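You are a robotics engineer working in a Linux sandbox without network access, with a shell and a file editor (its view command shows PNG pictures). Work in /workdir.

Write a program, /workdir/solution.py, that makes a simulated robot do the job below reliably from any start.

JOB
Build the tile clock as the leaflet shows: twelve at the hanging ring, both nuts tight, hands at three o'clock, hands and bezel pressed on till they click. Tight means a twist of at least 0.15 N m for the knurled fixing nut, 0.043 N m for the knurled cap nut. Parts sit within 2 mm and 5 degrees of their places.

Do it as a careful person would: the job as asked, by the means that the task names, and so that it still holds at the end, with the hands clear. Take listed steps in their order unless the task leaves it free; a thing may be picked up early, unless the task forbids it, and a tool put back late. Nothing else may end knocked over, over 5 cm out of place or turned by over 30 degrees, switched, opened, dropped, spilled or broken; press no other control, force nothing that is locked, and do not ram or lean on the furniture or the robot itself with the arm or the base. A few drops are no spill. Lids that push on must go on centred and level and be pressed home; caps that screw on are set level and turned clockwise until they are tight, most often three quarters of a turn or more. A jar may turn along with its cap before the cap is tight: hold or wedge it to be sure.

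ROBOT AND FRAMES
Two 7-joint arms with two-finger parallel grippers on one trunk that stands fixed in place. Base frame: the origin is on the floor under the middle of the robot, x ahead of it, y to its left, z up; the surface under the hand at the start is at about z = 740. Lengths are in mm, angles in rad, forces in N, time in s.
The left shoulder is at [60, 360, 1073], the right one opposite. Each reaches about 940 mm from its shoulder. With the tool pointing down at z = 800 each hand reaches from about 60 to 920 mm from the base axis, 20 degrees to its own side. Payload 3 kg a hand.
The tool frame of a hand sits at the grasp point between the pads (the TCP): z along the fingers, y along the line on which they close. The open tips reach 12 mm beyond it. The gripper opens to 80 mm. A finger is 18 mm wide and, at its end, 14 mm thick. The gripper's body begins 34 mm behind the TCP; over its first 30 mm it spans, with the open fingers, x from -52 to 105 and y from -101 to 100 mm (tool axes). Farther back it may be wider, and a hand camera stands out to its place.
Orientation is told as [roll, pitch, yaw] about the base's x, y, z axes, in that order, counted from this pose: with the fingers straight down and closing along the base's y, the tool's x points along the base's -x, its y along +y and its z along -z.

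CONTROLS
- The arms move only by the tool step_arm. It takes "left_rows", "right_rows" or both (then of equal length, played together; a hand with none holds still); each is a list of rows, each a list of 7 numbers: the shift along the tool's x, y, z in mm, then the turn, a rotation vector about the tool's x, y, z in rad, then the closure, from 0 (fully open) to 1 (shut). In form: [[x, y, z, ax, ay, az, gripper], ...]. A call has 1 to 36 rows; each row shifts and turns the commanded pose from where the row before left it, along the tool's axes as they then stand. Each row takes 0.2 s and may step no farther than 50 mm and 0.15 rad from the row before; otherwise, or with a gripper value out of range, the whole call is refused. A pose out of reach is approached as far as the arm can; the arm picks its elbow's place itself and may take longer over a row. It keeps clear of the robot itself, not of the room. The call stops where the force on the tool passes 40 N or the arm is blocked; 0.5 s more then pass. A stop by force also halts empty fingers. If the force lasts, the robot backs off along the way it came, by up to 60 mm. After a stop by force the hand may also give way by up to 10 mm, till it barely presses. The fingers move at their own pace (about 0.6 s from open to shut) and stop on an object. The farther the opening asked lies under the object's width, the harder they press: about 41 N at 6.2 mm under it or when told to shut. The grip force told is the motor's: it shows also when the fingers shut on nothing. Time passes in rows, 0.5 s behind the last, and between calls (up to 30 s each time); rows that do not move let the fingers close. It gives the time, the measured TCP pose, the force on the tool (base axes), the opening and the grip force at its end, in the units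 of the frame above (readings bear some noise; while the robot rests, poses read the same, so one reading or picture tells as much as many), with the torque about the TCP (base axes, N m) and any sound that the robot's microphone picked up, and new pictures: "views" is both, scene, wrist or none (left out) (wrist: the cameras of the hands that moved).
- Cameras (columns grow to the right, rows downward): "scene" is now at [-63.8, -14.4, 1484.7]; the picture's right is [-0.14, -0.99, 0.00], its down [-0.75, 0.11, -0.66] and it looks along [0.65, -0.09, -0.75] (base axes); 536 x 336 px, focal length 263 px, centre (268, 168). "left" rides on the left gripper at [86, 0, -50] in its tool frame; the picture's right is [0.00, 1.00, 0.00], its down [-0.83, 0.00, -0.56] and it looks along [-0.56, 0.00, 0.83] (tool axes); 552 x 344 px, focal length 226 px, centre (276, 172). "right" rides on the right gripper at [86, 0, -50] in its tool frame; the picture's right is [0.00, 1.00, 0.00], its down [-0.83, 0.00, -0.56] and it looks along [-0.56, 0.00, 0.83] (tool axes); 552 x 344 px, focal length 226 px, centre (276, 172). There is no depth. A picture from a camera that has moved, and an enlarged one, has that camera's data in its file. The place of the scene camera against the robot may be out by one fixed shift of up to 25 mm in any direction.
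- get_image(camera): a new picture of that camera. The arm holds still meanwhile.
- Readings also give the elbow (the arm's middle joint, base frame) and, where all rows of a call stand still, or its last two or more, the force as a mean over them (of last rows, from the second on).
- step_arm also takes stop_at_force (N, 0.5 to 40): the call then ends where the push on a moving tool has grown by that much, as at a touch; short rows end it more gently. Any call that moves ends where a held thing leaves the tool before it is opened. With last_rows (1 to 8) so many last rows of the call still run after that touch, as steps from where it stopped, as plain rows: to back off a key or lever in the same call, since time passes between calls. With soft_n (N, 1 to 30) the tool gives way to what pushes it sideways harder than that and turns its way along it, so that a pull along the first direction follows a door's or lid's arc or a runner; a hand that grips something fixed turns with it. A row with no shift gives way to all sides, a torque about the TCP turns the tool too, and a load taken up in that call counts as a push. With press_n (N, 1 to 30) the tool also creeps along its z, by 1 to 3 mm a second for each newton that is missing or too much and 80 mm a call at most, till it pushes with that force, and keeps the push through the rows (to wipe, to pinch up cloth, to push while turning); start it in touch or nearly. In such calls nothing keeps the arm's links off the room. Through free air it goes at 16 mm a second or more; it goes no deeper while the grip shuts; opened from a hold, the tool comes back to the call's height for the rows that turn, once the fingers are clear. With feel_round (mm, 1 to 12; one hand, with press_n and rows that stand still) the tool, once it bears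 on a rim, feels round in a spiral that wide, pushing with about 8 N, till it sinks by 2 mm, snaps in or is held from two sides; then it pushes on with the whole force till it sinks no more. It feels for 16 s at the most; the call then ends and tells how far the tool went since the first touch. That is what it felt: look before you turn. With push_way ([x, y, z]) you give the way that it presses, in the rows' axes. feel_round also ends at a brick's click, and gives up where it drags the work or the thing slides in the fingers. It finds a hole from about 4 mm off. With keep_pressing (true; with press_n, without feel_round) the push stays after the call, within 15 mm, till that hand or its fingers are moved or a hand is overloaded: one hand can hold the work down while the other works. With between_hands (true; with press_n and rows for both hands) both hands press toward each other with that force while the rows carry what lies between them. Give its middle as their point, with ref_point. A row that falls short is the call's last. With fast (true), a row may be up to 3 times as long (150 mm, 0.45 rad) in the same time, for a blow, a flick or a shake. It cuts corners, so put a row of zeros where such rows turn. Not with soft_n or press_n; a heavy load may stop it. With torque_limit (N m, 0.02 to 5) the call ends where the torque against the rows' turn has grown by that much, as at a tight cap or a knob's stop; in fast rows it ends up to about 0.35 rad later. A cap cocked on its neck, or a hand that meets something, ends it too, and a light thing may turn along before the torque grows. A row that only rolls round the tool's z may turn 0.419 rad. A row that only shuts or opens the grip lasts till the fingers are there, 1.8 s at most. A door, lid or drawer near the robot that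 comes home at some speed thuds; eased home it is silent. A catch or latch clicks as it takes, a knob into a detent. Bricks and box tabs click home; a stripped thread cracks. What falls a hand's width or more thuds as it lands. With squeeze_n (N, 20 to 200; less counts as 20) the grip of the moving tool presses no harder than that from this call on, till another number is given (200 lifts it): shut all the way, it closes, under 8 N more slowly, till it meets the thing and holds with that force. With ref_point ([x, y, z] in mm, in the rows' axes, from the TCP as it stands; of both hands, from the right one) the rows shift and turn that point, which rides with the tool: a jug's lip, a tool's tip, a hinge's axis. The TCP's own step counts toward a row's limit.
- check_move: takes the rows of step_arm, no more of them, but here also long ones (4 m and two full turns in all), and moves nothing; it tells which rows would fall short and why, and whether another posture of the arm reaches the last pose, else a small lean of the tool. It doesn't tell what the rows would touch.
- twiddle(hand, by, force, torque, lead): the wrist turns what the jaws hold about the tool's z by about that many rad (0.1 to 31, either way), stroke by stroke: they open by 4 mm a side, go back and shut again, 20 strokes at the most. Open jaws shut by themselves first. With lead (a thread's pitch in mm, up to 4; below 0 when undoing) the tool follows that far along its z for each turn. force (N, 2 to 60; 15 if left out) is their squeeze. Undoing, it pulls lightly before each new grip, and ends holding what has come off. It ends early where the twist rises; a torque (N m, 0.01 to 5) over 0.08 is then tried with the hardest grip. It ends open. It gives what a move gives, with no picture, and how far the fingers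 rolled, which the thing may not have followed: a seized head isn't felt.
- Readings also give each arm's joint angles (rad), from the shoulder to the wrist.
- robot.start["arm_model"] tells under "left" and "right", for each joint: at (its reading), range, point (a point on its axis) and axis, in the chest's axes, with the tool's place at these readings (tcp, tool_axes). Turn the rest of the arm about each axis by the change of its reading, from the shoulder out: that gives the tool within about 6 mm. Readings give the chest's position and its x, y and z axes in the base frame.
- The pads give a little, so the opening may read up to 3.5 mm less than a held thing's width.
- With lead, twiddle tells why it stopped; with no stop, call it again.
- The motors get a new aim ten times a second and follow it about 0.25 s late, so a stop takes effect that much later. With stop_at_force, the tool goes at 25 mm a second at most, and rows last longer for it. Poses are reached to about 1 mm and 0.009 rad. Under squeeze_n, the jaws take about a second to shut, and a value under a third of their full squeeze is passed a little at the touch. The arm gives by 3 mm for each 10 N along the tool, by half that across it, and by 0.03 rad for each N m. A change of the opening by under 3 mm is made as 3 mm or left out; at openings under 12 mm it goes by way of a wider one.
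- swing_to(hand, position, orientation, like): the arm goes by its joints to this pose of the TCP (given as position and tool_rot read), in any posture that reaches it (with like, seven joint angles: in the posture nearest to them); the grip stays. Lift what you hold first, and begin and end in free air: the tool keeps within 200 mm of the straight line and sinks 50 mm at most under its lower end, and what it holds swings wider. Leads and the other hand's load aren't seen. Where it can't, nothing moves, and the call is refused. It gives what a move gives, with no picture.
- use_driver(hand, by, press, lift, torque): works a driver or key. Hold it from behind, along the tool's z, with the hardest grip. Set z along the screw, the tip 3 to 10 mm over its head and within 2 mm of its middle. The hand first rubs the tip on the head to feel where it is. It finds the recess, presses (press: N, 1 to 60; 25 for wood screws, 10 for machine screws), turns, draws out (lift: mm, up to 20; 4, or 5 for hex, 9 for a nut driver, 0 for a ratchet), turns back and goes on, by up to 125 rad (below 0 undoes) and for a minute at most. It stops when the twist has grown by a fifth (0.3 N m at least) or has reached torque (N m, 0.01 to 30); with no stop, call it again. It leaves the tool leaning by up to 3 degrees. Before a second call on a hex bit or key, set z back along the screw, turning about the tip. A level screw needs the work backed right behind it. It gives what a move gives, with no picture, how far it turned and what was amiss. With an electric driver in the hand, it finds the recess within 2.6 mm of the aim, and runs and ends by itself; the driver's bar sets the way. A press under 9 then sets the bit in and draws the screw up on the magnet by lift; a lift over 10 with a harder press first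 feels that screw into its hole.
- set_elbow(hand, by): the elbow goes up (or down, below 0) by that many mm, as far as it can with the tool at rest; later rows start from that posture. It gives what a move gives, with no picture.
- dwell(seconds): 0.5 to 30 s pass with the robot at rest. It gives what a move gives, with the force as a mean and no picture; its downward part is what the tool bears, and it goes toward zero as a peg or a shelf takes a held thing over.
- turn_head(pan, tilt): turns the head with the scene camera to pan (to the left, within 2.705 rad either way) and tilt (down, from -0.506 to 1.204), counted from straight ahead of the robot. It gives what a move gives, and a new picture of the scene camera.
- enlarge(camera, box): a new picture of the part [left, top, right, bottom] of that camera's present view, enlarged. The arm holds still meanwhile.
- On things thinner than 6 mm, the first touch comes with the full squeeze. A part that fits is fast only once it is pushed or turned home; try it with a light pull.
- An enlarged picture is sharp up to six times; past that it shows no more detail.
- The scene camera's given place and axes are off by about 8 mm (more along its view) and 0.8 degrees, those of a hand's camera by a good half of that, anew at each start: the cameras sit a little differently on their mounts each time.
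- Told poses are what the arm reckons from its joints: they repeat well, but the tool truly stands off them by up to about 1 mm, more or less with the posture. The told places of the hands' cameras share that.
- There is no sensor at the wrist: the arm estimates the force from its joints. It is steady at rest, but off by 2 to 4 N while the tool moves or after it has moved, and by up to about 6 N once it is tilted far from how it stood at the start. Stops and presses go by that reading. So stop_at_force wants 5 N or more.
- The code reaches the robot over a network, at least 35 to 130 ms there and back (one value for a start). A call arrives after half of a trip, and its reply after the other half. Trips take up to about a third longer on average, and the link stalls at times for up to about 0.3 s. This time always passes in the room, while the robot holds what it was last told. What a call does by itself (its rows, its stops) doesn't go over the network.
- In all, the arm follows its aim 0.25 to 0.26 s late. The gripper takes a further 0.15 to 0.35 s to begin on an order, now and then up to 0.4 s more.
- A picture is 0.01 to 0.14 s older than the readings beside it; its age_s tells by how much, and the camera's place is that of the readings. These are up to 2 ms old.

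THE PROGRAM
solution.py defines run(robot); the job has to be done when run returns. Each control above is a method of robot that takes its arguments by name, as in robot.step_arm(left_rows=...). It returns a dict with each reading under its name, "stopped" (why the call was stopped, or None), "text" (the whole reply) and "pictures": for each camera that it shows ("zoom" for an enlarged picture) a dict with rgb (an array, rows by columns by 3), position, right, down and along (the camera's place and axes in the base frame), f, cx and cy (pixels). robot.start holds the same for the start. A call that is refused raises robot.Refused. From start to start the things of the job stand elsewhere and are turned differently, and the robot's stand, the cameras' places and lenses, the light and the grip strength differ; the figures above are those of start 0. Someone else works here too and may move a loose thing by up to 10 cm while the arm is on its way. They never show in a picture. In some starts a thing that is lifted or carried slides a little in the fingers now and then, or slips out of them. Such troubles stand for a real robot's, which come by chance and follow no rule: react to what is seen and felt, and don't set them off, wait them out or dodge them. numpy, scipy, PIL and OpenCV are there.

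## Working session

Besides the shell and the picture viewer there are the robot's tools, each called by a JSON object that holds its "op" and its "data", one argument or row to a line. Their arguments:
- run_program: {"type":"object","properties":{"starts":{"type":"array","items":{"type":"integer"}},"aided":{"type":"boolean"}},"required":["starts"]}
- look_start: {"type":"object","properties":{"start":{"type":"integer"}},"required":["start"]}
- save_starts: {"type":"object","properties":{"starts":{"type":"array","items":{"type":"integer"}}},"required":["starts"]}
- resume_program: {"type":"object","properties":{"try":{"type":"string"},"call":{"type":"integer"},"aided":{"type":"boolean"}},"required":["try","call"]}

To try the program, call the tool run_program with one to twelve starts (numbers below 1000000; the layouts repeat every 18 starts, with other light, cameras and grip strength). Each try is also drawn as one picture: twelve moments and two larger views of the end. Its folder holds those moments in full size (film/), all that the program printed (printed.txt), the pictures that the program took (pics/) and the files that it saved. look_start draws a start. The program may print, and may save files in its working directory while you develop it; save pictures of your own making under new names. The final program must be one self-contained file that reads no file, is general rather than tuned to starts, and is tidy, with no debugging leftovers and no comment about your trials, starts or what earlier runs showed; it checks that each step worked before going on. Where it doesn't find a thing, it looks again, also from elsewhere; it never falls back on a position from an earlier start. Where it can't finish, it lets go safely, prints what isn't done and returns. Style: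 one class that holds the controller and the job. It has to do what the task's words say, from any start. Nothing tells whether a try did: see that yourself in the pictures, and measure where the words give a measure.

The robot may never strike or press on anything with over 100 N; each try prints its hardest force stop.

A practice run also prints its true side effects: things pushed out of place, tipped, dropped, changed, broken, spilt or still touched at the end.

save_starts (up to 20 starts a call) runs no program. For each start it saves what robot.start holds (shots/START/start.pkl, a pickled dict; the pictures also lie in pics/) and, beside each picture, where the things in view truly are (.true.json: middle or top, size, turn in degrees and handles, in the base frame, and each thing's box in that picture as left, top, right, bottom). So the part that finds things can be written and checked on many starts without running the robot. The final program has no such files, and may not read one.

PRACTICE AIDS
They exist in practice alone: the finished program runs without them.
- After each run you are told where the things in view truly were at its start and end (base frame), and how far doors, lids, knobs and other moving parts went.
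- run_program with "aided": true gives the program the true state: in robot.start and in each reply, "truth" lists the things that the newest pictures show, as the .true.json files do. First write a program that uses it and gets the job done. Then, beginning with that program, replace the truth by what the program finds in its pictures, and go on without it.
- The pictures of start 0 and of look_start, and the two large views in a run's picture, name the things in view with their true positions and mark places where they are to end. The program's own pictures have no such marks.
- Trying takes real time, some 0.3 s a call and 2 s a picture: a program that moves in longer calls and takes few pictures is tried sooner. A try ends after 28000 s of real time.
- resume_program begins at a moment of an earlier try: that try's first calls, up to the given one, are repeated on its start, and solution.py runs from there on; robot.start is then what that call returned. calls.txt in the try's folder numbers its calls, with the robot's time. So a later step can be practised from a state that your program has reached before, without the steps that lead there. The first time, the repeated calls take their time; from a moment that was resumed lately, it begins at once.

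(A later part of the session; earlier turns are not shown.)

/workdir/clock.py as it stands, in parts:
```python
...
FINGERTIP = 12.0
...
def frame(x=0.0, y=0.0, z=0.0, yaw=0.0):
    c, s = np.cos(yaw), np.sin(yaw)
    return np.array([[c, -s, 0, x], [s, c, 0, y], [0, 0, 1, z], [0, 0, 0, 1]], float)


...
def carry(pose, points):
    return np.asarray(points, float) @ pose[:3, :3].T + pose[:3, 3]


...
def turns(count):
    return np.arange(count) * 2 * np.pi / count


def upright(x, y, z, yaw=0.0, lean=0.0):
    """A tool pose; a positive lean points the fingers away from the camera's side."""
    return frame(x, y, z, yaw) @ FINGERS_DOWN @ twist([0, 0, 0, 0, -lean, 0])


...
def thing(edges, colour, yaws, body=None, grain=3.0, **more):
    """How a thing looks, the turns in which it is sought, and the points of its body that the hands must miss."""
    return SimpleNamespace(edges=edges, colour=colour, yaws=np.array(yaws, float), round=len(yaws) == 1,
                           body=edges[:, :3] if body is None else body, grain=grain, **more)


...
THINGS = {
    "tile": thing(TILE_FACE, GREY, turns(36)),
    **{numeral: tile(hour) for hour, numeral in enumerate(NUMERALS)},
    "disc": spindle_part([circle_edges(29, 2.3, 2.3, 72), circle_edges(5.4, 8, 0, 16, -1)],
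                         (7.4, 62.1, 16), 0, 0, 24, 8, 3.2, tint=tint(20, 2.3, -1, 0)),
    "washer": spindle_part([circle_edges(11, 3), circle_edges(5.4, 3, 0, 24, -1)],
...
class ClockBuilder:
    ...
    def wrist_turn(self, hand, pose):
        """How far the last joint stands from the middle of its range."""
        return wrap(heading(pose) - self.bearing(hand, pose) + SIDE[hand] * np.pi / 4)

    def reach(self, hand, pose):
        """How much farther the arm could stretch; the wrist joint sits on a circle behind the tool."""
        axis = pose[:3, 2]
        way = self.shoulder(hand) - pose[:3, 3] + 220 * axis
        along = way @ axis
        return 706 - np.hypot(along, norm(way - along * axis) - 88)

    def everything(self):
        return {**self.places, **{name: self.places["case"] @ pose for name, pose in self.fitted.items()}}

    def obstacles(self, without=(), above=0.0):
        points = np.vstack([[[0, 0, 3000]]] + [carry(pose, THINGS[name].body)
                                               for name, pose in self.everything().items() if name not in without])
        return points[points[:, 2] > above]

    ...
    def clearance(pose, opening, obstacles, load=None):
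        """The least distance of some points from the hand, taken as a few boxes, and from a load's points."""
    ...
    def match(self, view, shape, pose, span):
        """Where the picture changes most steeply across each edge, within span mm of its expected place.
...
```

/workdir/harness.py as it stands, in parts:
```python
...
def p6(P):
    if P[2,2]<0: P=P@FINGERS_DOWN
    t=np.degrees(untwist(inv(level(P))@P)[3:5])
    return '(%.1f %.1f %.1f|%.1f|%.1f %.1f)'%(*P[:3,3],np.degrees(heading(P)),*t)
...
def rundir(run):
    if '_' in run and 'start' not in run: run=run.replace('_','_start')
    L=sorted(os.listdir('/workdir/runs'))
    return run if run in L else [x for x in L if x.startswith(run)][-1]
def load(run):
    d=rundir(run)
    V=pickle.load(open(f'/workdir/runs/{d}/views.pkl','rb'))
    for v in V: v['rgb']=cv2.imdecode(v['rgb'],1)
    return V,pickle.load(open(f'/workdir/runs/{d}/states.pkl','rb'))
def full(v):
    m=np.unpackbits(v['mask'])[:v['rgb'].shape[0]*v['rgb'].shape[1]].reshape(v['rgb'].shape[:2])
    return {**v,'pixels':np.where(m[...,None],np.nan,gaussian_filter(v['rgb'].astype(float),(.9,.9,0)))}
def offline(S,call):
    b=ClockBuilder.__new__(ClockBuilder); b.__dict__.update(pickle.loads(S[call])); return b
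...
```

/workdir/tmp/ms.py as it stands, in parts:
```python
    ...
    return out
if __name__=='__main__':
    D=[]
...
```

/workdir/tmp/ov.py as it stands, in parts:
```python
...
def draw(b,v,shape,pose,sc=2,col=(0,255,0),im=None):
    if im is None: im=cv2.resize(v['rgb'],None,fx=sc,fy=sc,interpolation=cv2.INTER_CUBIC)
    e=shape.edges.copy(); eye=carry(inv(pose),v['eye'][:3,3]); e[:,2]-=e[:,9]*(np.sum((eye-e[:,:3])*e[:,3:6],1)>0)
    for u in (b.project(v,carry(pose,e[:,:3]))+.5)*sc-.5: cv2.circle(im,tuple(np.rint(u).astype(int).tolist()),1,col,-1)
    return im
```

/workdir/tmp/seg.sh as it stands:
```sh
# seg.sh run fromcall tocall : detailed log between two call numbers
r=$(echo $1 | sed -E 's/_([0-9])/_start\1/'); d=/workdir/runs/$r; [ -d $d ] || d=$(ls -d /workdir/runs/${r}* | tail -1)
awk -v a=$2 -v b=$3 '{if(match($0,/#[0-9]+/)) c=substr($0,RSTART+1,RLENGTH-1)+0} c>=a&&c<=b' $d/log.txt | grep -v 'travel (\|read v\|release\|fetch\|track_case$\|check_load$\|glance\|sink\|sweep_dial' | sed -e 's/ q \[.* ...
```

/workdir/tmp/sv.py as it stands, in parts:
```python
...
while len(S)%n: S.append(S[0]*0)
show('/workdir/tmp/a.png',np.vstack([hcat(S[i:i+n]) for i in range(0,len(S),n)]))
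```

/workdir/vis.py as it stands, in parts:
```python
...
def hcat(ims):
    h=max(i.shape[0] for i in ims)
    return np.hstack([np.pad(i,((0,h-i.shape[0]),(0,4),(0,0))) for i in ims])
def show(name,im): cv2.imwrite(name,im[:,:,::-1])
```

{"op": "run_program", "data": {
  "starts": [18,19,20,21,22,23,24,27,30,33,34,35]
}}

```text
start 18: the program ran to its end; ended at 1488 s after 1078 calls; force stops 1, the hardest at 40 N; side effects: none; picture: runs/051_start18/film.png
truly, at the start (base frame, mm): round walnut clock case middle [574.0, -77.0, 770.0], turned -97.0 degrees; hour one tile middle [549.0, -252.0, 745.0], turned -66.0 degrees; hour two tile middle [512.0, -338.0, 745.0], turned -39.0 degrees; hour three tile middle [767.0, -30.0, 745.0], turned -116.0 degrees; hour four tile middle [649.0, -255.0, 745.0], turned -110.0 degrees; hour five tile middle [716.0, -389.0, 745.0], turned -154.0 degrees; hour six tile middle [682.0, 110.0, 745.0], turned 139.0 degrees; hour seven tile middle [775.0, -158.0, 745.0], turned -83.0 degrees; hour eight tile middle [815.0, 240.0, 745.0], turned -103.0 degrees; hour nine tile middle [611.0, -352.0, 745.0], turned -71.0 degrees; hour ten tile middle [567.0, 131.0, 745.0], turned -56.0 degrees; hour eleven tile middle [456.0, 100.0, 745.0], turned 19.0 degrees; hour twelve tile middle [645.0, 237.0, 745.0], turned 84.0 degrees; blue centre disc middle [522.0, 375.0, 760.0], turned -86.0 degrees; thick steel washer middle [519.0, 313.0, 758.0], turned -86.0 degrees; knurled fixing nut middle [567.0, 316.0, 757.0], turned -86.0 degrees
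truly, at the end (base frame, mm): round walnut clock case middle [481.0, -60.0, 770.0], turned -95.0 degrees; hour one tile middle [518.0, -96.0, 765.0], turned -125.0 degrees; hour two tile middle [492.0, -117.0, 765.0], turned -155.0 degrees; hour three tile middle [460.0, -123.0, 765.0], turned 175.0 degrees; hour four tile middle [428.0, -111.0, 765.0], turned 145.0 degrees; hour five tile middle [406.0, -86.0, 765.0], turned 115.0 degrees; hour six tile middle [401.0, -53.0, 765.0], turned 85.0 degrees; hour seven tile middle [412.0, -21.0, 765.0], turned 55.0 degrees; hour eight tile middle [438.0, 0.0, 765.0], turned 25.0 degrees; hour nine tile middle [471.0, 6.0, 765.0], turned -5.0 degrees; hour ten tile middle [503.0, -6.0, 765.0], turned -35.0 degrees; hour eleven tile middle [524.0, -31.0, 765.0], turned -65.0 degrees; hour twelve tile middle [530.0, -64.0, 765.0], turned -96.0 degrees; blue centre disc middle [465.0, -59.0, 768.0], turned -115.0 degrees; knurled fixing nut middle [465.0, -59.0, 778.0], turned -154.0 degrees; short spade hand middle [482.0, 0.0, 776.0], turned -75.0 degrees
fitted 16 calls 1078 real 1928

start 19: the program ran to its end; ended at 2012 s after 1221 calls; force stops 0; side effects: none; picture: runs/051_start19/film.png
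truly, at the start (base frame, mm): round walnut clock case middle [646.0, -73.0, 770.0], turned -83.0 degrees; hour one tile middle [466.0, -128.0, 745.0], turned -72.0 degrees; hour two tile middle [447.0, -288.0, 745.0], turned -82.0 degrees; hour three tile middle [634.0, 131.0, 745.0], turned -96.0 degrees; hour four tile middle [650.0, -244.0, 745.0], turned -111.0 degrees; hour five tile middle [774.0, -377.0, 745.0], turned 84.0 degrees; hour six tile middle [723.0, 102.0, 745.0], turned -56.0 degrees; hour seven tile middle [741.0, -245.0, 745.0], turned -84.0 degrees; hour eight tile middle [781.0, 213.0, 745.0], turned -91.0 degrees; hour nine tile middle [643.0, -359.0, 745.0], turned 162.0 degrees; hour ten tile middle [462.0, 197.0, 745.0], turned -158.0 degrees; hour eleven tile middle [448.0, 40.0, 745.0], turned -88.0 degrees; hour twelve tile middle [595.0, 216.0, 745.0], turned -12.0 degrees; blue centre disc middle [513.0, 378.0, 760.0], turned -79.0 degrees; thick steel washer middle [517.0, 315.0, 758.0], turned -79.0 degrees; knurled fixing nut middle [564.0, 325.0, 757.0], turned -79.0 degrees
truly, at the end (base frame, mm): round walnut clock case middle [644.0, -166.0, 770.0], turned -83.0 degrees; hour one tile middle [688.0, -193.0, 765.0], turned -114.0 degrees; hour two tile middle [667.0, -219.0, 765.0], turned -143.0 degrees; hour three tile middle [636.0, -232.0, 765.0], turned -173.0 degrees; hour four tile middle [603.0, -227.0, 765.0], turned 157.0 degrees; hour five tile middle [576.0, -207.0, 765.0], turned 127.0 degrees; hour six tile middle [564.0, -175.0, 765.0], turned 97.0 degrees; hour seven tile middle [569.0, -142.0, 765.0], turned 67.0 degrees; hour eight tile middle [590.0, -116.0, 765.0], turned 37.0 degrees; hour nine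 tile middle [621.0, -104.0, 765.0], turned 7.0 degrees; hour ten tile middle [654.0, -109.0, 765.0], turned -23.0 degrees; hour eleven tile middle [680.0, -129.0, 765.0], turned -53.0 degrees; hour twelve tile middle [692.0, -160.0, 765.0], turned -83.0 degrees; blue centre disc middle [628.0, -167.0, 768.0], turned -116.0 degrees; knurled fixing nut middle [628.0, -168.0, 778.0], turned -168.0 degrees; short spade hand middle [628.0, -188.0, 786.0], turned -90.0 degrees
fitted 19 calls 1221 real 2618

start 20: the program ran to its end; ended at 1219 s after 915 calls; force stops 1, the hardest at 40 N; side effects: none; picture: runs/051_start20/film.png
truly, at the start (base frame, mm): round walnut clock case middle [639.0, -22.0, 770.0], turned -96.0 degrees; hour one tile middle [593.0, -185.0, 745.0], turned -83.0 degrees; hour two tile middle [494.0, -235.0, 745.0], turned -114.0 degrees; hour three tile middle [697.0, 157.0, 745.0], turned 37.0 degrees; hour four tile middle [684.0, -180.0, 745.0], turned -91.0 degrees; hour five tile middle [867.0, -308.0, 745.0], turned 18.0 degrees; hour six tile middle [803.0, 155.0, 745.0], turned -86.0 degrees; hour seven tile middle [720.0, -243.0, 745.0], turned -89.0 degrees; hour eight tile middle [779.0, 246.0, 745.0], turned -43.0 degrees; hour nine tile middle [757.0, -310.0, 745.0], turned -103.0 degrees; hour ten tile middle [627.0, 242.0, 745.0], turned 141.0 degrees; hour eleven tile middle [519.0, 149.0, 745.0], turned -91.0 degrees; hour twelve tile middle [703.0, 252.0, 745.0], turned -9.0 degrees; blue centre disc middle [738.0, 445.0, 760.0], turned -111.0 degrees; thick steel washer middle [709.0, 390.0, 758.0], turned -111.0 degrees; knurled fixing nut middle [754.0, 373.0, 757.0], turned -111.0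 degrees
truly, at the end (base frame, mm): round walnut clock case middle [639.0, -69.0, 770.0], turned -97.0 degrees; hour one tile middle [675.0, -106.0, 765.0], turned -126.0 degrees; hour two tile middle [649.0, -127.0, 765.0], turned -157.0 degrees; hour three tile middle [616.0, -132.0, 765.0], turned 174.0 degrees; hour four tile middle [585.0, -119.0, 765.0], turned 143.0 degrees; hour five tile middle [564.0, -93.0, 765.0], turned 113.0 degrees; hour six tile middle [559.0, -60.0, 765.0], turned 83.0 degrees; hour seven tile middle [571.0, -29.0, 765.0], turned 52.0 degrees; hour eight tile middle [597.0, -8.0, 765.0], turned 23.0 degrees; hour nine tile middle [630.0, -2.0, 765.0], turned -6.0 degrees; hour ten tile middle [663.0, -15.0, 765.0], turned -37.0 degrees; hour eleven tile middle [684.0, -42.0, 765.0], turned -67.0 degrees; hour twelve tile middle [688.0, -75.0, 765.0], turned -97.0 degrees; blue centre disc middle [624.0, -67.0, 768.0], turned -131.0 degrees; thick steel washer middle [623.0, -67.0, 774.0], turned -120.0 degrees; knurled fixing nut middle [674.0, -50.0, 773.0], turned -155.0 degrees
fitted 14 calls 915 real 1364

start 21: the program ran to its end; ended at 1220 s after 922 calls; force stops 0; side effects: none; picture: runs/051_start21/film.png
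truly, at the start (base frame, mm): round walnut clock case middle [648.0, -83.0, 770.0], turned -87.0 degrees; hour one tile middle [443.0, -149.0, 745.0], turned -79.0 degrees; hour two tile middle [499.0, -248.0, 745.0], turned -126.0 degrees; hour three tile middle [698.0, 100.0, 745.0], turned -90.0 degrees; hour four tile middle [692.0, -241.0, 745.0], turned 10.0 degrees; hour five tile middle [817.0, -341.0, 745.0], turned 160.0 degrees; hour six tile middle [828.0, 98.0, 745.0], turned -65.0 degrees; hour seven tile middle [771.0, -258.0, 745.0], turned -112.0 degrees; hour eight tile middle [814.0, 206.0, 745.0], turned -91.0 degrees; hour nine tile middle [683.0, -321.0, 745.0], turned 96.0 degrees; hour ten tile middle [557.0, 200.0, 745.0], turned -125.0 degrees; hour eleven tile middle [581.0, 100.0, 745.0], turned -41.0 degrees; hour twelve tile middle [739.0, 172.0, 745.0], turned -91.0 degrees; blue centre disc middle [520.0, 385.0, 760.0], turned -87.0 degrees; thick steel washer middle [515.0, 322.0, 758.0], turned -87.0 degrees; knurled fixing nut middle [563.0, 325.0, 757.0], turned -87.0 degrees
truly, at the end (base frame, mm): round walnut clock case middle [574.0, -154.0, 770.0], turned -88.0 degrees; hour one tile middle [616.0, -185.0, 765.0], turned -118.0 degrees; hour two tile middle [593.0, -209.0, 765.0], turned -148.0 degrees; hour three tile middle [561.0, -219.0, 765.0], turned -178.0 degrees; hour four tile middle [528.0, -212.0, 765.0], turned 152.0 degrees; hour five tile middle [504.0, -189.0, 765.0], turned 122.0 degrees; hour six tile middle [494.0, -157.0, 765.0], turned 92.0 degrees; hour seven tile middle [501.0, -124.0, 765.0], turned 62.0 degrees; hour eight tile middle [524.0, -100.0, 765.0], turned 32.0 degrees; hour nine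 tile middle [556.0, -90.0, 765.0], turned 2.0 degrees; hour ten tile middle [588.0, -97.0, 765.0], turned -28.0 degrees; hour eleven tile middle [614.0, -120.0, 765.0], turned -58.0 degrees; hour twelve tile middle [623.0, -152.0, 765.0], turned -88.0 degrees; blue centre disc middle [559.0, -155.0, 768.0], turned -98.0 degrees; thick steel washer middle [517.0, 313.0, 760.0], turned -172.0 degrees; knurled fixing nut middle [560.0, 81.0, 743.0], turned -102.0 degrees
fitted 13 calls 922 real 1379

start 22: the program ran to its end; ended at 1912 s after 1337 calls; force stops 0; side effects: none; picture: runs/051_start22/film.png
truly, at the start (base frame, mm): round walnut clock case middle [665.0, -48.0, 770.0], turned -89.0 degrees; hour one tile middle [475.0, -174.0, 745.0], turned 21.0 degrees; hour two tile middle [397.0, -302.0, 745.0], turned 85.0 degrees; hour three tile middle [622.0, 118.0, 745.0], turned 172.0 degrees; hour four tile middle [621.0, -230.0, 745.0], turned -86.0 degrees; hour five tile middle [734.0, -389.0, 745.0], turned -8.0 degrees; hour six tile middle [696.0, 102.0, 745.0], turned -96.0 degrees; hour seven tile middle [735.0, -216.0, 745.0], turned -110.0 degrees; hour eight tile middle [747.0, 183.0, 745.0], turned -123.0 degrees; hour nine tile middle [640.0, -314.0, 745.0], turned -36.0 degrees; hour ten tile middle [507.0, 158.0, 745.0], turned 39.0 degrees; hour eleven tile middle [418.0, 46.0, 745.0], turned 33.0 degrees; hour twelve tile middle [647.0, 199.0, 745.0], turned -86.0 degrees; blue centre disc middle [595.0, 330.0, 760.0], turned -92.0 degrees; thick steel washer middle [585.0, 268.0, 758.0], turned -92.0 degrees; knurled fixing nut middle [633.0, 266.0, 757.0], turned -92.0 degrees
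truly, at the end (base frame, mm): round walnut clock case middle [664.0, -141.0, 770.0], turned -90.0 degrees; hour one tile middle [703.0, -174.0, 765.0], turned -121.0 degrees; hour two tile middle [679.0, -198.0, 765.0], turned -150.0 degrees; hour three tile middle [647.0, -206.0, 765.0], turned 180.0 degrees; hour four tile middle [615.0, -197.0, 765.0], turned 150.0 degrees; hour five tile middle [592.0, -173.0, 765.0], turned 120.0 degrees; hour six tile middle [583.0, -140.0, 765.0], turned 90.0 degrees; hour seven tile middle [592.0, -108.0, 765.0], turned 60.0 degrees; hour eight tile middle [616.0, -85.0, 765.0], turned 30.0 degrees; hour nine tile middle [648.0, -76.0, 765.0], turned 0.0 degrees; hour ten tile middle [680.0, -85.0, 765.0], turned -30.0 degrees; hour eleven tile middle [704.0, -109.0, 765.0], turned -60.0 degrees; hour twelve tile middle [712.0, -141.0, 765.0], turned -91.0 degrees; blue centre disc middle [648.0, -141.0, 768.0], turned -127.0 degrees; thick steel washer middle [648.0, -142.0, 773.0], turned -140.0 degrees; knurled fixing nut middle [648.0, -141.0, 778.0], turned 149.0 degrees
fitted 18 calls 1337 real 2257

start 23: the program ran to its end; ended at 2013 s after 1313 calls; force stops 1, the hardest at 40 N; side effects: none; picture: runs/051_start23/film.png
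truly, at the start (base frame, mm): round walnut clock case middle [631.0, -77.0, 770.0], turned -96.0 degrees; hour one tile middle [534.0, -247.0, 745.0], turned -73.0 degrees; hour two tile middle [462.0, -325.0, 745.0], turned 45.0 degrees; hour three tile middle [692.0, 89.0, 745.0], turned -114.0 degrees; hour four tile middle [648.0, -253.0, 745.0], turned -115.0 degrees; hour five tile middle [731.0, -338.0, 745.0], turned -64.0 degrees; hour six tile middle [774.0, 109.0, 745.0], turned -174.0 degrees; hour seven tile middle [732.0, -247.0, 745.0], turned -84.0 degrees; hour eight tile middle [820.0, 197.0, 745.0], turned -18.0 degrees; hour nine tile middle [619.0, -336.0, 745.0], turned 11.0 degrees; hour ten tile middle [521.0, 235.0, 745.0], turned -5.0 degrees; hour eleven tile middle [572.0, 94.0, 745.0], turned -86.0 degrees; hour twelve tile middle [714.0, 186.0, 745.0], turned -102.0 degrees; blue centre disc middle [682.0, 354.0, 760.0], turned -84.0 degrees; thick steel washer middle [681.0, 291.0, 758.0], turned -84.0 degrees; knurled fixing nut middle [729.0, 297.0, 757.0], turned -84.0 degrees
truly, at the end (base frame, mm): round walnut clock case middle [497.0, -122.0, 770.0], turned -96.0 degrees; hour one tile middle [533.0, -159.0, 765.0], turned -127.0 degrees; hour two tile middle [507.0, -180.0, 765.0], turned -156.0 degrees; hour three tile middle [474.0, -185.0, 765.0], turned 174.0 degrees; hour four tile middle [443.0, -173.0, 765.0], turned 144.0 degrees; hour five tile middle [422.0, -147.0, 765.0], turned 114.0 degrees; hour six tile middle [416.0, -113.0, 765.0], turned 84.0 degrees; hour seven tile middle [428.0, -82.0, 765.0], turned 54.0 degrees; hour eight tile middle [455.0, -61.0, 765.0], turned 24.0 degrees; hour nine tile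 middle [488.0, -56.0, 765.0], turned -6.0 degrees; hour ten tile middle [519.0, -68.0, 765.0], turned -36.0 degrees; hour eleven tile middle [540.0, -95.0, 765.0], turned -66.0 degrees; hour twelve tile middle [545.0, -128.0, 765.0], turned -96.0 degrees; blue centre disc middle [480.0, -120.0, 768.0], turned -138.0 degrees; knurled fixing nut middle [481.0, -121.0, 778.0], turned -167.0 degrees; short spade hand middle [479.0, -141.0, 786.0], turned -95.0 degrees
fitted 19 calls 1313 real 2576

start 24: the program ran to its end; ended at 1188 s after 898 calls; force stops 0; side effects: none; picture: runs/051_start24/film.png
truly, at the start (base frame, mm): round walnut clock case middle [602.0, -61.0, 770.0], turned -93.0 degrees; hour one tile middle [404.0, -183.0, 745.0], turned 32.0 degrees; hour two tile middle [590.0, -357.0, 745.0], turned -34.0 degrees; hour three tile middle [640.0, 122.0, 745.0], turned -110.0 degrees; hour four tile middle [629.0, -245.0, 745.0], turned -93.0 degrees; hour five tile middle [817.0, -306.0, 745.0], turned -85.0 degrees; hour six tile middle [744.0, 152.0, 745.0], turned -90.0 degrees; hour seven tile middle [709.0, -264.0, 745.0], turned -112.0 degrees; hour eight tile middle [724.0, 231.0, 745.0], turned 165.0 degrees; hour nine tile middle [693.0, -339.0, 745.0], turned 105.0 degrees; hour ten tile middle [496.0, 237.0, 745.0], turned 12.0 degrees; hour eleven tile middle [561.0, 112.0, 745.0], turned -71.0 degrees; hour twelve tile middle [574.0, 216.0, 745.0], turned -12.0 degrees; blue centre disc middle [558.0, 371.0, 760.0], turned -83.0 degrees; thick steel washer middle [558.0, 308.0, 758.0], turned -83.0 degrees; knurled fixing nut middle [605.0, 314.0, 757.0], turned -83.0 degrees
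truly, at the end (base frame, mm): round walnut clock case middle [602.0, -110.0, 770.0], turned -95.0 degrees; hour one tile middle [638.0, -146.0, 765.0], turned -125.0 degrees; hour two tile middle [614.0, -168.0, 765.0], turned -155.0 degrees; hour three tile middle [580.0, -173.0, 765.0], turned 174.0 degrees; hour four tile middle [549.0, -161.0, 765.0], turned 144.0 degrees; hour five tile middle [527.0, -135.0, 765.0], turned 115.0 degrees; hour six tile middle [521.0, -103.0, 765.0], turned 85.0 degrees; hour seven tile middle [533.0, -71.0, 765.0], turned 55.0 degrees; hour eight tile middle [559.0, -49.0, 765.0], turned 25.0 degrees; hour nine tile middle [592.0, -44.0, 765.0], turned -5.0 degrees; hour ten tile middle [623.0, -55.0, 765.0], turned -35.0 degrees; hour eleven tile middle [645.0, -81.0, 765.0], turned -65.0 degrees; hour twelve tile middle [651.0, -115.0, 765.0], turned -95.0 degrees; blue centre disc middle [585.0, -108.0, 768.0], turned -96.0 degrees; thick steel washer middle [589.0, -83.0, 768.0], turned 107.0 degrees; knurled fixing nut middle [590.0, -72.0, 773.0], turned -115.0 degrees
fitted 13 calls 898 real 1314

start 27: the program ran to its end; ended at 2108 s after 1652 calls; force stops 1, the hardest at 40 N; side effects: none; picture: runs/051_start27/film.png
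truly, at the start (base frame, mm): round walnut clock case middle [746.0, -55.0, 770.0], turned -92.0 degrees; hour one tile middle [564.0, -222.0, 745.0], turned -88.0 degrees; hour two tile middle [575.0, -303.0, 745.0], turned 88.0 degrees; hour three tile middle [747.0, 125.0, 745.0], turned -99.0 degrees; hour four tile middle [755.0, -234.0, 745.0], turned -122.0 degrees; hour five tile middle [852.0, -373.0, 745.0], turned -72.0 degrees; hour six tile middle [826.0, 113.0, 745.0], turned -65.0 degrees; hour seven tile middle [861.0, -248.0, 745.0], turned -88.0 degrees; hour eight tile middle [827.0, 209.0, 745.0], turned -121.0 degrees; hour nine tile middle [739.0, -324.0, 745.0], turned -68.0 degrees; hour ten tile middle [544.0, 177.0, 745.0], turned -62.0 degrees; hour eleven tile middle [510.0, 44.0, 745.0], turned 91.0 degrees; hour twelve tile middle [676.0, 105.0, 745.0], turned -88.0 degrees; blue centre disc middle [757.0, 356.0, 760.0], turned -75.0 degrees; thick steel washer middle [766.0, 294.0, 758.0], turned -75.0 degrees; knurled fixing nut middle [812.0, 307.0, 757.0], turned -75.0 degrees
truly, at the end (base frame, mm): round walnut clock case middle [730.0, 120.0, 770.0], turned -92.0 degrees; hour one tile middle [661.0, -199.0, 745.0], turned 78.0 degrees; hour two tile middle [745.0, 64.0, 765.0], turned -152.0 degrees; hour three tile middle [712.0, 56.0, 765.0], turned 179.0 degrees; hour four tile middle [676.0, 59.0, 767.0], turned 148.0 degrees; hour five tile middle [657.0, 90.0, 765.0], turned 118.0 degrees; hour six tile middle [649.0, 123.0, 765.0], turned 88.0 degrees; hour seven tile middle [658.0, 155.0, 765.0], turned 58.0 degrees; hour eight tile middle [684.0, 178.0, 765.0], turned 28.0 degrees; hour nine tile middle [717.0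, 186.0, 765.0], turned -2.0 degrees; hour ten tile middle [749.0, 176.0, 765.0], turned -32.0 degrees; hour eleven tile middle [772.0, 151.0, 765.0], turned -62.0 degrees; hour twelve tile middle [779.0, 119.0, 765.0], turned -92.0 degrees; blue centre disc middle [714.0, 121.0, 768.0], turned -21.0 degrees; thick steel washer middle [714.0, 121.0, 773.0], turned -97.0 degrees; knurled fixing nut middle [714.0, 121.0, 778.0], turned 176.0 degrees
fitted 14 calls 1652 real 2569

start 30: the program ran to its end; ended at 1780 s after 1238 calls; force stops 2, the hardest at 40 N; side effects: none; picture: runs/051_start30/film.png
truly, at the start (base frame, mm): round walnut clock case middle [707.0, -3.0, 770.0], turned -88.0 degrees; hour one tile middle [600.0, -164.0, 745.0], turned -77.0 degrees; hour two tile middle [519.0, -229.0, 745.0], turned -71.0 degrees; hour three tile middle [705.0, 199.0, 745.0], turned -88.0 degrees; hour four tile middle [701.0, -180.0, 745.0], turned -136.0 degrees; hour five tile middle [878.0, -314.0, 745.0], turned 4.0 degrees; hour six tile middle [777.0, 153.0, 745.0], turned -89.0 degrees; hour seven tile middle [820.0, -185.0, 745.0], turned -103.0 degrees; hour eight tile middle [872.0, 253.0, 745.0], turned 55.0 degrees; hour nine tile middle [703.0, -266.0, 745.0], turned -66.0 degrees; hour ten tile middle [613.0, 165.0, 745.0], turned -34.0 degrees; hour eleven tile middle [523.0, 151.0, 745.0], turned -53.0 degrees; hour twelve tile middle [654.0, 272.0, 745.0], turned -95.0 degrees; blue centre disc middle [696.0, 442.0, 760.0], turned -98.0 degrees; thick steel washer middle [680.0, 381.0, 758.0], turned -98.0 degrees; knurled fixing nut middle [728.0, 375.0, 757.0], turned -98.0 degrees
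truly, at the end (base frame, mm): round walnut clock case middle [691.0, 0.0, 770.0], turned -87.0 degrees; hour one tile middle [733.0, -31.0, 765.0], turned -117.0 degrees; hour two tile middle [711.0, -56.0, 765.0], turned -146.0 degrees; hour three tile middle [679.0, -66.0, 765.0], turned -177.0 degrees; hour four tile middle [647.0, -59.0, 765.0], turned 153.0 degrees; hour five tile middle [634.0, -115.0, 745.0], turned 86.0 degrees; hour six tile middle [611.0, -5.0, 765.0], turned 93.0 degrees; hour seven tile middle [617.0, 27.0, 765.0], turned 63.0 degrees; hour eight tile middle [640.0, 53.0, 765.0], turned 33.0 degrees; hour nine tile middle [672.0, 64.0, 765.0], turned 3.0 degrees; hour ten tile middle [704.0, 56.0, 765.0], turned -26.0 degrees; hour eleven tile middle [729.0, 34.0, 765.0], turned -57.0 degrees; hour twelve tile middle [740.0, 2.0, 765.0], turned -87.0 degrees; blue centre disc middle [676.0, -2.0, 768.0], turned -157.0 degrees; thick steel washer middle [675.0, -2.0, 773.0], turned -139.0 degrees; knurled fixing nut middle [675.0, -1.0, 778.0], turned 176.0 degrees
fitted 16 calls 1238 real 2269

start 33: the program ran to its end; ended at 2342 s after 1762 calls; force stops 0; side effects: none; picture: runs/051_start33/film.png
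truly, at the start (base frame, mm): round walnut clock case middle [664.0, -76.0, 770.0], turned -86.0 degrees; hour one tile middle [419.0, -197.0, 745.0], turned 70.0 degrees; hour two tile middle [455.0, -353.0, 745.0], turned -165.0 degrees; hour three tile middle [649.0, 100.0, 745.0], turned -97.0 degrees; hour four tile middle [569.0, -254.0, 745.0], turned -159.0 degrees; hour five tile middle [698.0, -310.0, 745.0], turned 50.0 degrees; hour six tile middle [752.0, 131.0, 745.0], turned -79.0 degrees; hour seven tile middle [707.0, -236.0, 745.0], turned -97.0 degrees; hour eight tile middle [753.0, 241.0, 745.0], turned -45.0 degrees; hour nine tile middle [589.0, -361.0, 745.0], turned -20.0 degrees; hour ten tile middle [452.0, 219.0, 745.0], turned -97.0 degrees; hour eleven tile middle [452.0, 77.0, 745.0], turned 110.0 degrees; hour twelve tile middle [668.0, 199.0, 745.0], turned 176.0 degrees; blue centre disc middle [495.0, 366.0, 760.0], turned -77.0 degrees; thick steel washer middle [501.0, 304.0, 758.0], turned -77.0 degrees; knurled fixing nut middle [547.0, 315.0, 757.0], turned -77.0 degrees
truly, at the end (base frame, mm): round walnut clock case middle [607.0, -39.0, 770.0], turned -89.0 degrees; hour one tile middle [648.0, -71.0, 765.0], turned -119.0 degrees; hour two tile middle [624.0, -95.0, 765.0], turned -149.0 degrees; hour three tile middle [593.0, -104.0, 765.0], turned -179.0 degrees; hour four tile middle [560.0, -96.0, 765.0], turned 150.0 degrees; hour five tile middle [536.0, -72.0, 765.0], turned 121.0 degrees; hour six tile middle [527.0, -40.0, 765.0], turned 91.0 degrees; hour seven tile middle [669.0, -195.0, 755.0], turned 23.0 degrees; hour eight tile middle [558.0, 16.0, 765.0], turned 31.0 degrees; hour nine tile middle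 [590.0, 25.0, 765.0], turned 0.0 degrees; hour ten tile middle [623.0, 17.0, 765.0], turned -30.0 degrees; hour eleven tile middle [647.0, -6.0, 765.0], turned -60.0 degrees; hour twelve tile middle [656.0, -39.0, 765.0], turned -90.0 degrees; blue centre disc middle [592.0, -39.0, 768.0], turned -144.0 degrees; knurled fixing nut middle [591.0, -39.0, 778.0], turned -144.0 degrees; short spade hand middle [592.0, -60.0, 786.0], turned -89.0 degrees
fitted 18 calls 1762 real 2931

start 34: the program ran to its end; ended at 2087 s after 1363 calls; force stops 1, the hardest at 40 N; side effects: none; picture: runs/051_start34/film.png
truly, at the start (base frame, mm): round walnut clock case middle [649.0, -64.0, 770.0], turned -84.0 degrees; hour one tile middle [519.0, -230.0, 745.0], turned -134.0 degrees; hour two tile middle [438.0, -400.0, 745.0], turned -14.0 degrees; hour three tile middle [603.0, 103.0, 745.0], turned -77.0 degrees; hour four tile middle [635.0, -235.0, 745.0], turned -119.0 degrees; hour five tile middle [840.0, -306.0, 745.0], turned 179.0 degrees; hour six tile middle [707.0, 97.0, 745.0], turned -82.0 degrees; hour seven tile middle [751.0, -234.0, 745.0], turned -76.0 degrees; hour eight tile middle [684.0, 224.0, 745.0], turned 106.0 degrees; hour nine tile middle [730.0, -338.0, 745.0], turned 100.0 degrees; hour ten tile middle [468.0, 174.0, 745.0], turned -126.0 degrees; hour eleven tile middle [424.0, 35.0, 745.0], turned 127.0 degrees; hour twelve tile middle [592.0, 217.0, 745.0], turned -26.0 degrees; blue centre disc middle [503.0, 365.0, 760.0], turned -71.0 degrees; thick steel washer middle [515.0, 304.0, 758.0], turned -71.0 degrees; knurled fixing nut middle [561.0, 319.0, 757.0], turned -71.0 degrees
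truly, at the end (base frame, mm): round walnut clock case middle [650.0, -16.0, 770.0], turned -84.0 degrees; hour one tile middle [692.0, -44.0, 765.0], turned -114.0 degrees; hour two tile middle [672.0, -70.0, 765.0], turned -144.0 degrees; hour three tile middle [640.0, -81.0, 765.0], turned -174.0 degrees; hour four tile middle [607.0, -76.0, 765.0], turned 156.0 degrees; hour five tile middle [840.0, -306.0, 745.0], turned 179.0 degrees; hour six tile middle [569.0, -24.0, 765.0], turned 96.0 degrees; hour seven tile middle [574.0, 9.0, 765.0], turned 66.0 degrees; hour eight tile middle [596.0, 35.0, 765.0], turned 36.0 degrees; hour nine tile middle [627.0, 47.0, 765.0], turned 6.0 degrees; hour ten tile middle [661.0, 42.0, 765.0], turned -24.0 degrees; hour eleven tile middle [686.0, 20.0, 765.0], turned -54.0 degrees; hour twelve tile middle [698.0, -11.0, 765.0], turned -84.0 degrees; blue centre disc middle [634.0, -17.0, 768.0], turned -110.0 degrees; knurled fixing nut middle [634.0, -17.0, 778.0], turned 141.0 degrees; short spade hand middle [636.0, -38.0, 786.0], turned -84.0 degrees
fitted 18 calls 1363 real 2576

start 35: the program ran to its end; ended at 1983 s after 1233 calls; force stops 1, the hardest at 40 N; side effects: none; picture: runs/051_start35/film.png
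truly, at the start (base frame, mm): round walnut clock case middle [785.0, -92.0, 770.0], turned -88.0 degrees; hour one tile middle [627.0, -259.0, 745.0], turned -17.0 degrees; hour two tile middle [603.0, -359.0, 745.0], turned -103.0 degrees; hour three tile middle [755.0, 106.0, 745.0], turned -94.0 degrees; hour four tile middle [744.0, -257.0, 745.0], turned -122.0 degrees; hour five tile middle [897.0, -362.0, 745.0], turned 54.0 degrees; hour six tile middle [849.0, 119.0, 745.0], turned -80.0 degrees; hour seven tile middle [829.0, -280.0, 745.0], turned -83.0 degrees; hour eight tile middle [843.0, 200.0, 745.0], turned 43.0 degrees; hour nine tile middle [712.0, -362.0, 745.0], turned 74.0 degrees; hour ten tile middle [536.0, 209.0, 745.0], turned 16.0 degrees; hour eleven tile middle [581.0, 9.0, 745.0], turned -34.0 degrees; hour twelve tile middle [729.0, 179.0, 745.0], turned -79.0 degrees; blue centre disc middle [714.0, 362.0, 760.0], turned -85.0 degrees; thick steel washer middle [711.0, 300.0, 758.0], turned -85.0 degrees; knurled fixing nut middle [759.0, 304.0, 757.0], turned -85.0 degrees
truly, at the end (base frame, mm): round walnut clock case middle [721.0, -66.0, 770.0], turned -88.0 degrees; hour one tile middle [762.0, -96.0, 765.0], turned -118.0 degrees; hour two tile middle [740.0, -121.0, 765.0], turned -148.0 degrees; hour three tile middle [708.0, -131.0, 765.0], turned -178.0 degrees; hour four tile middle [675.0, -124.0, 765.0], turned 152.0 degrees; hour five tile middle [651.0, -101.0, 765.0], turned 122.0 degrees; hour six tile middle [641.0, -69.0, 765.0], turned 92.0 degrees; hour seven tile middle [648.0, -36.0, 765.0], turned 63.0 degrees; hour eight tile middle [670.0, -12.0, 765.0], turned 33.0 degrees; hour nine tile middle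 [702.0, -2.0, 765.0], turned 2.0 degrees; hour ten tile middle [735.0, -9.0, 765.0], turned -28.0 degrees; hour eleven tile middle [759.0, -32.0, 765.0], turned -58.0 degrees; hour twelve tile middle [770.0, -64.0, 765.0], turned -88.0 degrees; blue centre disc middle [705.0, -66.0, 768.0], turned -107.0 degrees; knurled fixing nut middle [705.0, -66.0, 778.0], turned -149.0 degrees; short spade hand middle [706.0, -87.0, 786.0], turned -88.0 degrees
fitted 19 calls 1233 real 2441
```

```bash
cd /workdir; cat > tmp/st.sh <<'E'
# stress summary: per injected/troubled step the list of troubles
for d in $(ls -d /workdir/runs/${1}* | sort -V); do echo "== $(basename $d)"
awk '{if(match($0,/#[0-9]+/)) c=substr($0,RSTART,RLENGTH)} /BUG/{print "   BUG " c " " substr($0,1,250)} /^GAVE UP/{printf " => GAVE UP"; next} /^[A-Za-z ]+: /&&!/^Not done/{split($0,a,": "); m=substr($0,length(a[1])+3); gsub(/the /,"",m); gsub(a[1] " ","",m); if(m~/injected/){p=a[1]; first=c; fresh=1; next}; if(m~/left tool/)m="SLIP"; if(a[1]!=q){printf "\n  %s%s:",a[1],(a[1]==p?"*":""); q=a[1]}; printf " %s %s;",c,substr(m,1,42)}' $d/log.txt; echo; done
E
bash tmp/st.sh 051 | grep -v '^$'; grep -c INJECT runs/051*/log.txt | tr '\n' ' '
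```

```text
== 051_start18
  IX*: #297 fingers do not get hold of IX;
  hour hand*: #981 no hand gets at hour hand; #1004 no hand gets at hour hand; #1036 fingers do not get hold of hour hand; #1072 something is in way over hour hand; => GAVE UP
== 051_start19
  I*: #290 is not where it was;
  bezel*: #826 does not sit right;
  cap nut*: #1118 is not where it was;
== 051_start20
  V: #387 SLIP; #411 SLIP;
  VII: #451 SLIP;
  VIII: #500 SLIP;
  fixing nut*: #813 no hand gets at fixing nut; #854 is not where it was; #886 is not where it was; #910 there is nowhere to push fixing nut; => GAVE UP
== 051_start21
  XII*: #156 is not where it was;
  disc*: #738 is not where it was;
  washer: #783 is not where it was; #812 is not where it was; #882 is not where it was; #915 is not where it was; => GAVE UP
== 051_start22
  fixing nut*: #748 there is nowhere to push fixing nut; #772 no hand gets at fixing nut;
  minute hand*: #1126 is not where it was;
  cap nut*: #1246 is not where it was; #1272 is not where it was; #1298 is not where it was; #1330 is not where it was; => GAVE UP
== 051_start23
  X*: #518 is not where it was;
  bezel*: #937 does not go in;
== 051_start24
  II: #295 is not where it was;
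  X*: #551 something is in way over X;
  disc*: #709 is not where it was;
  washer: #755 is not where it was; #778 is not where it was; #868 is not where it was; #892 is not where it was; => GAVE UP
== 051_start27
  I*: #425 is nowhere to be seen; #575 is nowhere to be seen; #689 is nowhere to be seen; #803 is nowhere to be seen; => GAVE UP
  II: #817 SLIP;
  V: #999 is not where it was;
  VII: #1063 is not where it was;
  VIII: #1194 is not where it was;
  X: #1265 SLIP;
  bezel*: #1579 does not sit right; #1601 does not sit right; #1623 does not sit right; #1644 does not sit right; => GAVE UP
== 051_start30
  IIII: #361 is not where it was;
  V*: #458 is not where it was; #481 is not where it was; #517 is not where it was; #547 is not where it was; => GAVE UP
  minute hand*: #1120 stopped in row 6 (left hand): force on too; #1144 stopped in row 8 (left hand): force on too; #1168 SLIP; #1231 does not sit right; => GAVE UP
== 051_start33
  XII: #93 SLIP; #115 is not where it was;
  VII*: #705 is nowhere to be seen; #846 is nowhere to be seen; #960 is nowhere to be seen; #1073 is nowhere to be seen; => GAVE UP
  washer*: #1261 SLIP; #1278 no hand gets at washer;
== 051_start34
  II*: #285 fingers do not get hold of II;
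  V: #417 no hand gets at V; #428 no hand gets at V; #440 no hand gets at V; #453 no hand gets at V; #465 no hand gets at V; => GAVE UP
  washer*: #763 no hand gets at washer; #779 there is nowhere to push washer;
  fixing nut*: #850 there is nowhere to push fixing nut; #866 there is nowhere to push fixing nut;
  bezel*: #998 does not sit right;
  minute hand*: #1176 stopped in row 3 (left hand): force on too;
  cap nut*: #1273 is not where it was;
== 051_start35
  XII: #92 is not where it was;
  minute hand: #1021 is not where it was;
runs/051_start18/log.txt:11 runs/051_start19/log.txt:13 runs/051_start20/log.txt:9 runs/051_start21/log.txt:8 runs/051_start22/log.txt:13 runs/051_start23/log.txt:13 runs/051_start24/log.txt:8 runs/051_start27/log.txt:10 runs/051_start30/log.txt:12 runs/051_start33/log.txt:13 runs/051_start34/log.txt:13 runs/051_start35/log.txt:13 
```

```bash
cd /workdir && bash tmp/seg.sh 051_34 415 430 170 | grep -v "^fit\|identify"; cat > tmp/pl.py <<'E'
# top-view plot of the believed scene at a call: pl.py run call [run call ...]
import sys; sys.path.insert(0,'/workdir')
from harness import *
from vis import hcat,show
def plot(b,c=None,half=420,n=490):
    c=np.array([620,-40]) if c is None else c; im=np.full((n,n,3),255,np.uint8); k=n/2/half
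    for name,pose in b.everything().items():
        P=carry(pose,THINGS[name].body)
        for p in P: cv2.circle(im,(int(n/2-(p[1]-c[1])*k),int(n/2-(p[0]-c[0])*k)),1,(0,0,0) if p[2]<b.table+45 else (255,150,150),-1)
        cv2.putText(im,name[:6],(int(n/2-(pose[1,3]-c[1])*k)-8,int(n/2-(pose[0,3]-c[0])*k)),0,.4,(255,0,0),1)
    return im
if __name__=='__main__':
    S2=[]
    for run,call in zip(sys.argv[1::2],sys.argv[2::2]):
        S=pickle.load(open(f'/workdir/runs/{rundir(run)}/states.pkl','rb')); S2.append(plot(offline(S,int(call))))
    show('/workdir/tmp/a.png',hcat(S2))
E
python3 tmp/pl.py 051_34 417; cat > tmp/t9.py <<'E'
import sys; sys.path.insert(0,'/workdir')
from tmp.ov import *
V,S=load('051_34'); b=offline(S,417); name='V'; P=b.places[name]; print(p6(P),p6(b.places['leaflet']))
around=b.obstacles([name])
for g in THINGS[name].grips[:2]: print(p6(P@g),b.reach('right',P@g),b.wrist_turn('right',P@g),b.clearance(P@g,60,around))
for lean in (0,.15,.3):
  print(lean,[('%d/%d'%(b.reach('right',T),b.clearance(T,0,around))) for yaw in turns(16) for T in [P@frame(*THINGS[name].handle)@upright(0,0,0,yaw,lean)@frame(-9*(lean>0),0,-FINGERTIP)]])
E
python3 tmp/t9.py
```

```text
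-> True
sits IIII True (0.4 -0.6 0.2|-0.1|0.1 -0.0)
#417 t516 r591 R install V
sits V False (-68.2 351.1 -19.7|54.5|0.3 -0.0)
plan inf left (0.0 0.0 17.0|-90.0|0.0 0.0)
#417 t516 r591 R bring V
#417 t516 r591 R slide_goal V <function ClockBuilder.bring.<locals>.<lambda> at 0x7f25155ebc40> 160
-> (783.4 -328.3 740.0|-90.4|0.0 0.0)
#417 t516 r593 R slide V (783.4 -328.3 740.0|-90.4|0.0 0.0)
!! slide no hand gets at the V (606.7 -79.0 839.1|-25.1|-0.2 0.3) [0.545, 0.532, -0.072, 1.965, 0.063, 0.651, 0.869] 
V: no hand gets at the V
#417 t516 r593 R recover V
#417 t516 r593 R let_go
#419 t520 r597 R seek case
#419 t520 r597 R look_round case (634.7 -19.7 739.5|5.1|0.0 0.0) False
#421 t524 r599 R scan [case] False None
#422 t524 r600 R recognise case (632.7 -21.1 763.5|-0.0|0.0 0.0) False
-> case
-> []
-> True
#423 t524 r602 R seek V
#423 t524 r602 R look_round V (838.9 -305.4 739.5|-90.4|0.3 -0.0) True
#426 t529 r607 R scan [V] True (838.9 -305.4 739.5|-90.4|0.3 -0.0)
#427 t529 r608 R recognise tile (838.9 -305.4 739.5|-90.0|0.0 0.0) True
-> V
-> []
-> True
#428 t529 r608 R install V
sits V False (-68.1 351.0 -17.9|54.6|1.1 0.2)
plan inf left (0.0 0.0 17.0|-90.0|0.0 0.0)
#428 t529 r608 R bring V
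#428 t529 r608 R slide_goal V <function ClockBuilder.bring.<locals>.<lambda> at 0x7f25155ebc40> 160
-> (783.2 -328.7 741.4|-90.4|0.0 0.0)
#428 t529 r611 R slide V (783.2 -328.7 741.4|-90.4|0.0 0.0)
!! slide no hand gets at the V (794.8 -307.5 949.1|3.9|0.0 0.0) [0.073, 0.714, -0.002, 1.332, 0.002, 1.096, 0.002] 
V: no hand gets at the V
#428 t529 r611 R recover V
#428 t529 r611 R let_go
#430 t535 r614 R seek case
#430 t535 r614 R look_round case (634.7 -20.1 739.5|5.0|0.0 0.0) False
(838.9 -305.4 740.0|-90.4|0.3 -0.0) (826.0 -50.0 739.8|-2.3|0.0 0.0)
(838.8 -305.3 757.0|179.6|0.0 0.3) 7.88718386332539 2.278663928644743 0.0
(838.8 -305.3 757.0|-0.4|-0.0 -0.3) 7.88718386332539 -0.8629287249450504 0.0
0 ['8/0', '8/0', '8/0', '8/0', '8/0', '8/0', '8/0', '8/0', '8/0', '8/0', '8/0', '8/0', '8/0', '8/0', '8/0', '8/0']
0.15 ['6/0', '15/0', '23/0', '28/0', '31/0', '30/0', '25/0', '18/0', '10/0', '0/0', '-7/0', '-13/0', '-16/0', '-14/0', '-10/0', '-2/0']
0.3 ['1/0', '23/0', '41/0', '53/0', '58/0', '55/0', '46/0', '30/0', '9/0', '-12/0', '-31/0', '-46/0', '-52/0', '-49/0', '-38/0', '-19/0']
```

View /workdir/tmp/a.png

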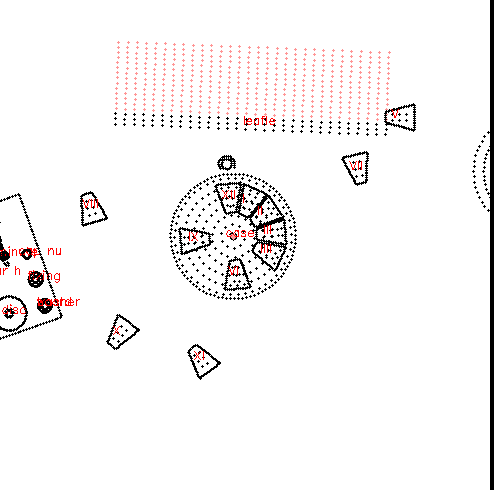

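```bash
cd /workdir && cat > tmp/t9.py <<'E'
import sys; sys.path.insert(0,'/workdir')
from tmp.ov import *
V,S=load('051_34'); b=offline(S,430); S2=[]
ids=[v['id'] for v in V if 419<v['call']<470]
print([(v['id'],v['call']) for v in V if 419<v['call']<470])
sh=thing(np.c_[THINGS['leaflet'].body,np.zeros((len(THINGS['leaflet'].body),7))],GREY,[0])
for v in V:
    if v['call'] in (421,426,437,450) or v['id'] in (0,): S2.append(draw(b,v,sh,b.places['leaflet'],1.3))
show('tmp/a.png',np.vstack([hcat(S2[:2]),hcat((S2+S2)[2:4])]))
E
python3 tmp/t9.py; grep -n leaflet runs/051_start34/log.txt | head -5 | cut -c1-150; python3 -c "
import json
for s in (16,): print([ (t['name'],t['centre'],t['size'],t['yaw']) for f in ('scene','left','right') for t in json.load(open(__import__('glob').glob(f'/workdir/shots/{s}/pics/*{f}.true.json')[0])) if 'leaf' in t['name']])" 2>&1 | tail -1
```

```text
[(129, 422), (130, 423), (131, 427), (132, 428), (133, 434), (134, 435), (135, 439), (136, 440), (137, 447), (138, 448), (139, 452), (140, 453), (141, 459), (142, 460), (143, 464), (144, 465), (145, 468)]
2: #0 t0 r0 L find [case leaflet]
5:  #4 t6 r5 L scan [case leaflet] False
76: #41 t63 r66 L find [leaflet wall board bezel XII I II III IIII V VI VII VIII IX X XI]
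78:  #44 t67 r69 L scan [leaflet wall board bezel XII I II III IIII V VI VII VIII IX X XI] False
TypeError: string indices must be integers, not 'str'Traceback (most recent call last):
  File "/workdir/tmp/t9.py", line 9, in <module>
    show('tmp/a.png',np.vstack([hcat(S2[:2]),hcat((S2+S2)[2:4])]))
                                             ~~~~^^^^^^^^^^^^^^
  File "/workdir/vis.py", line 73, in hcat
    h=max(i.shape[0] for i in ims)
ValueError: max() iterable argument is empty
```

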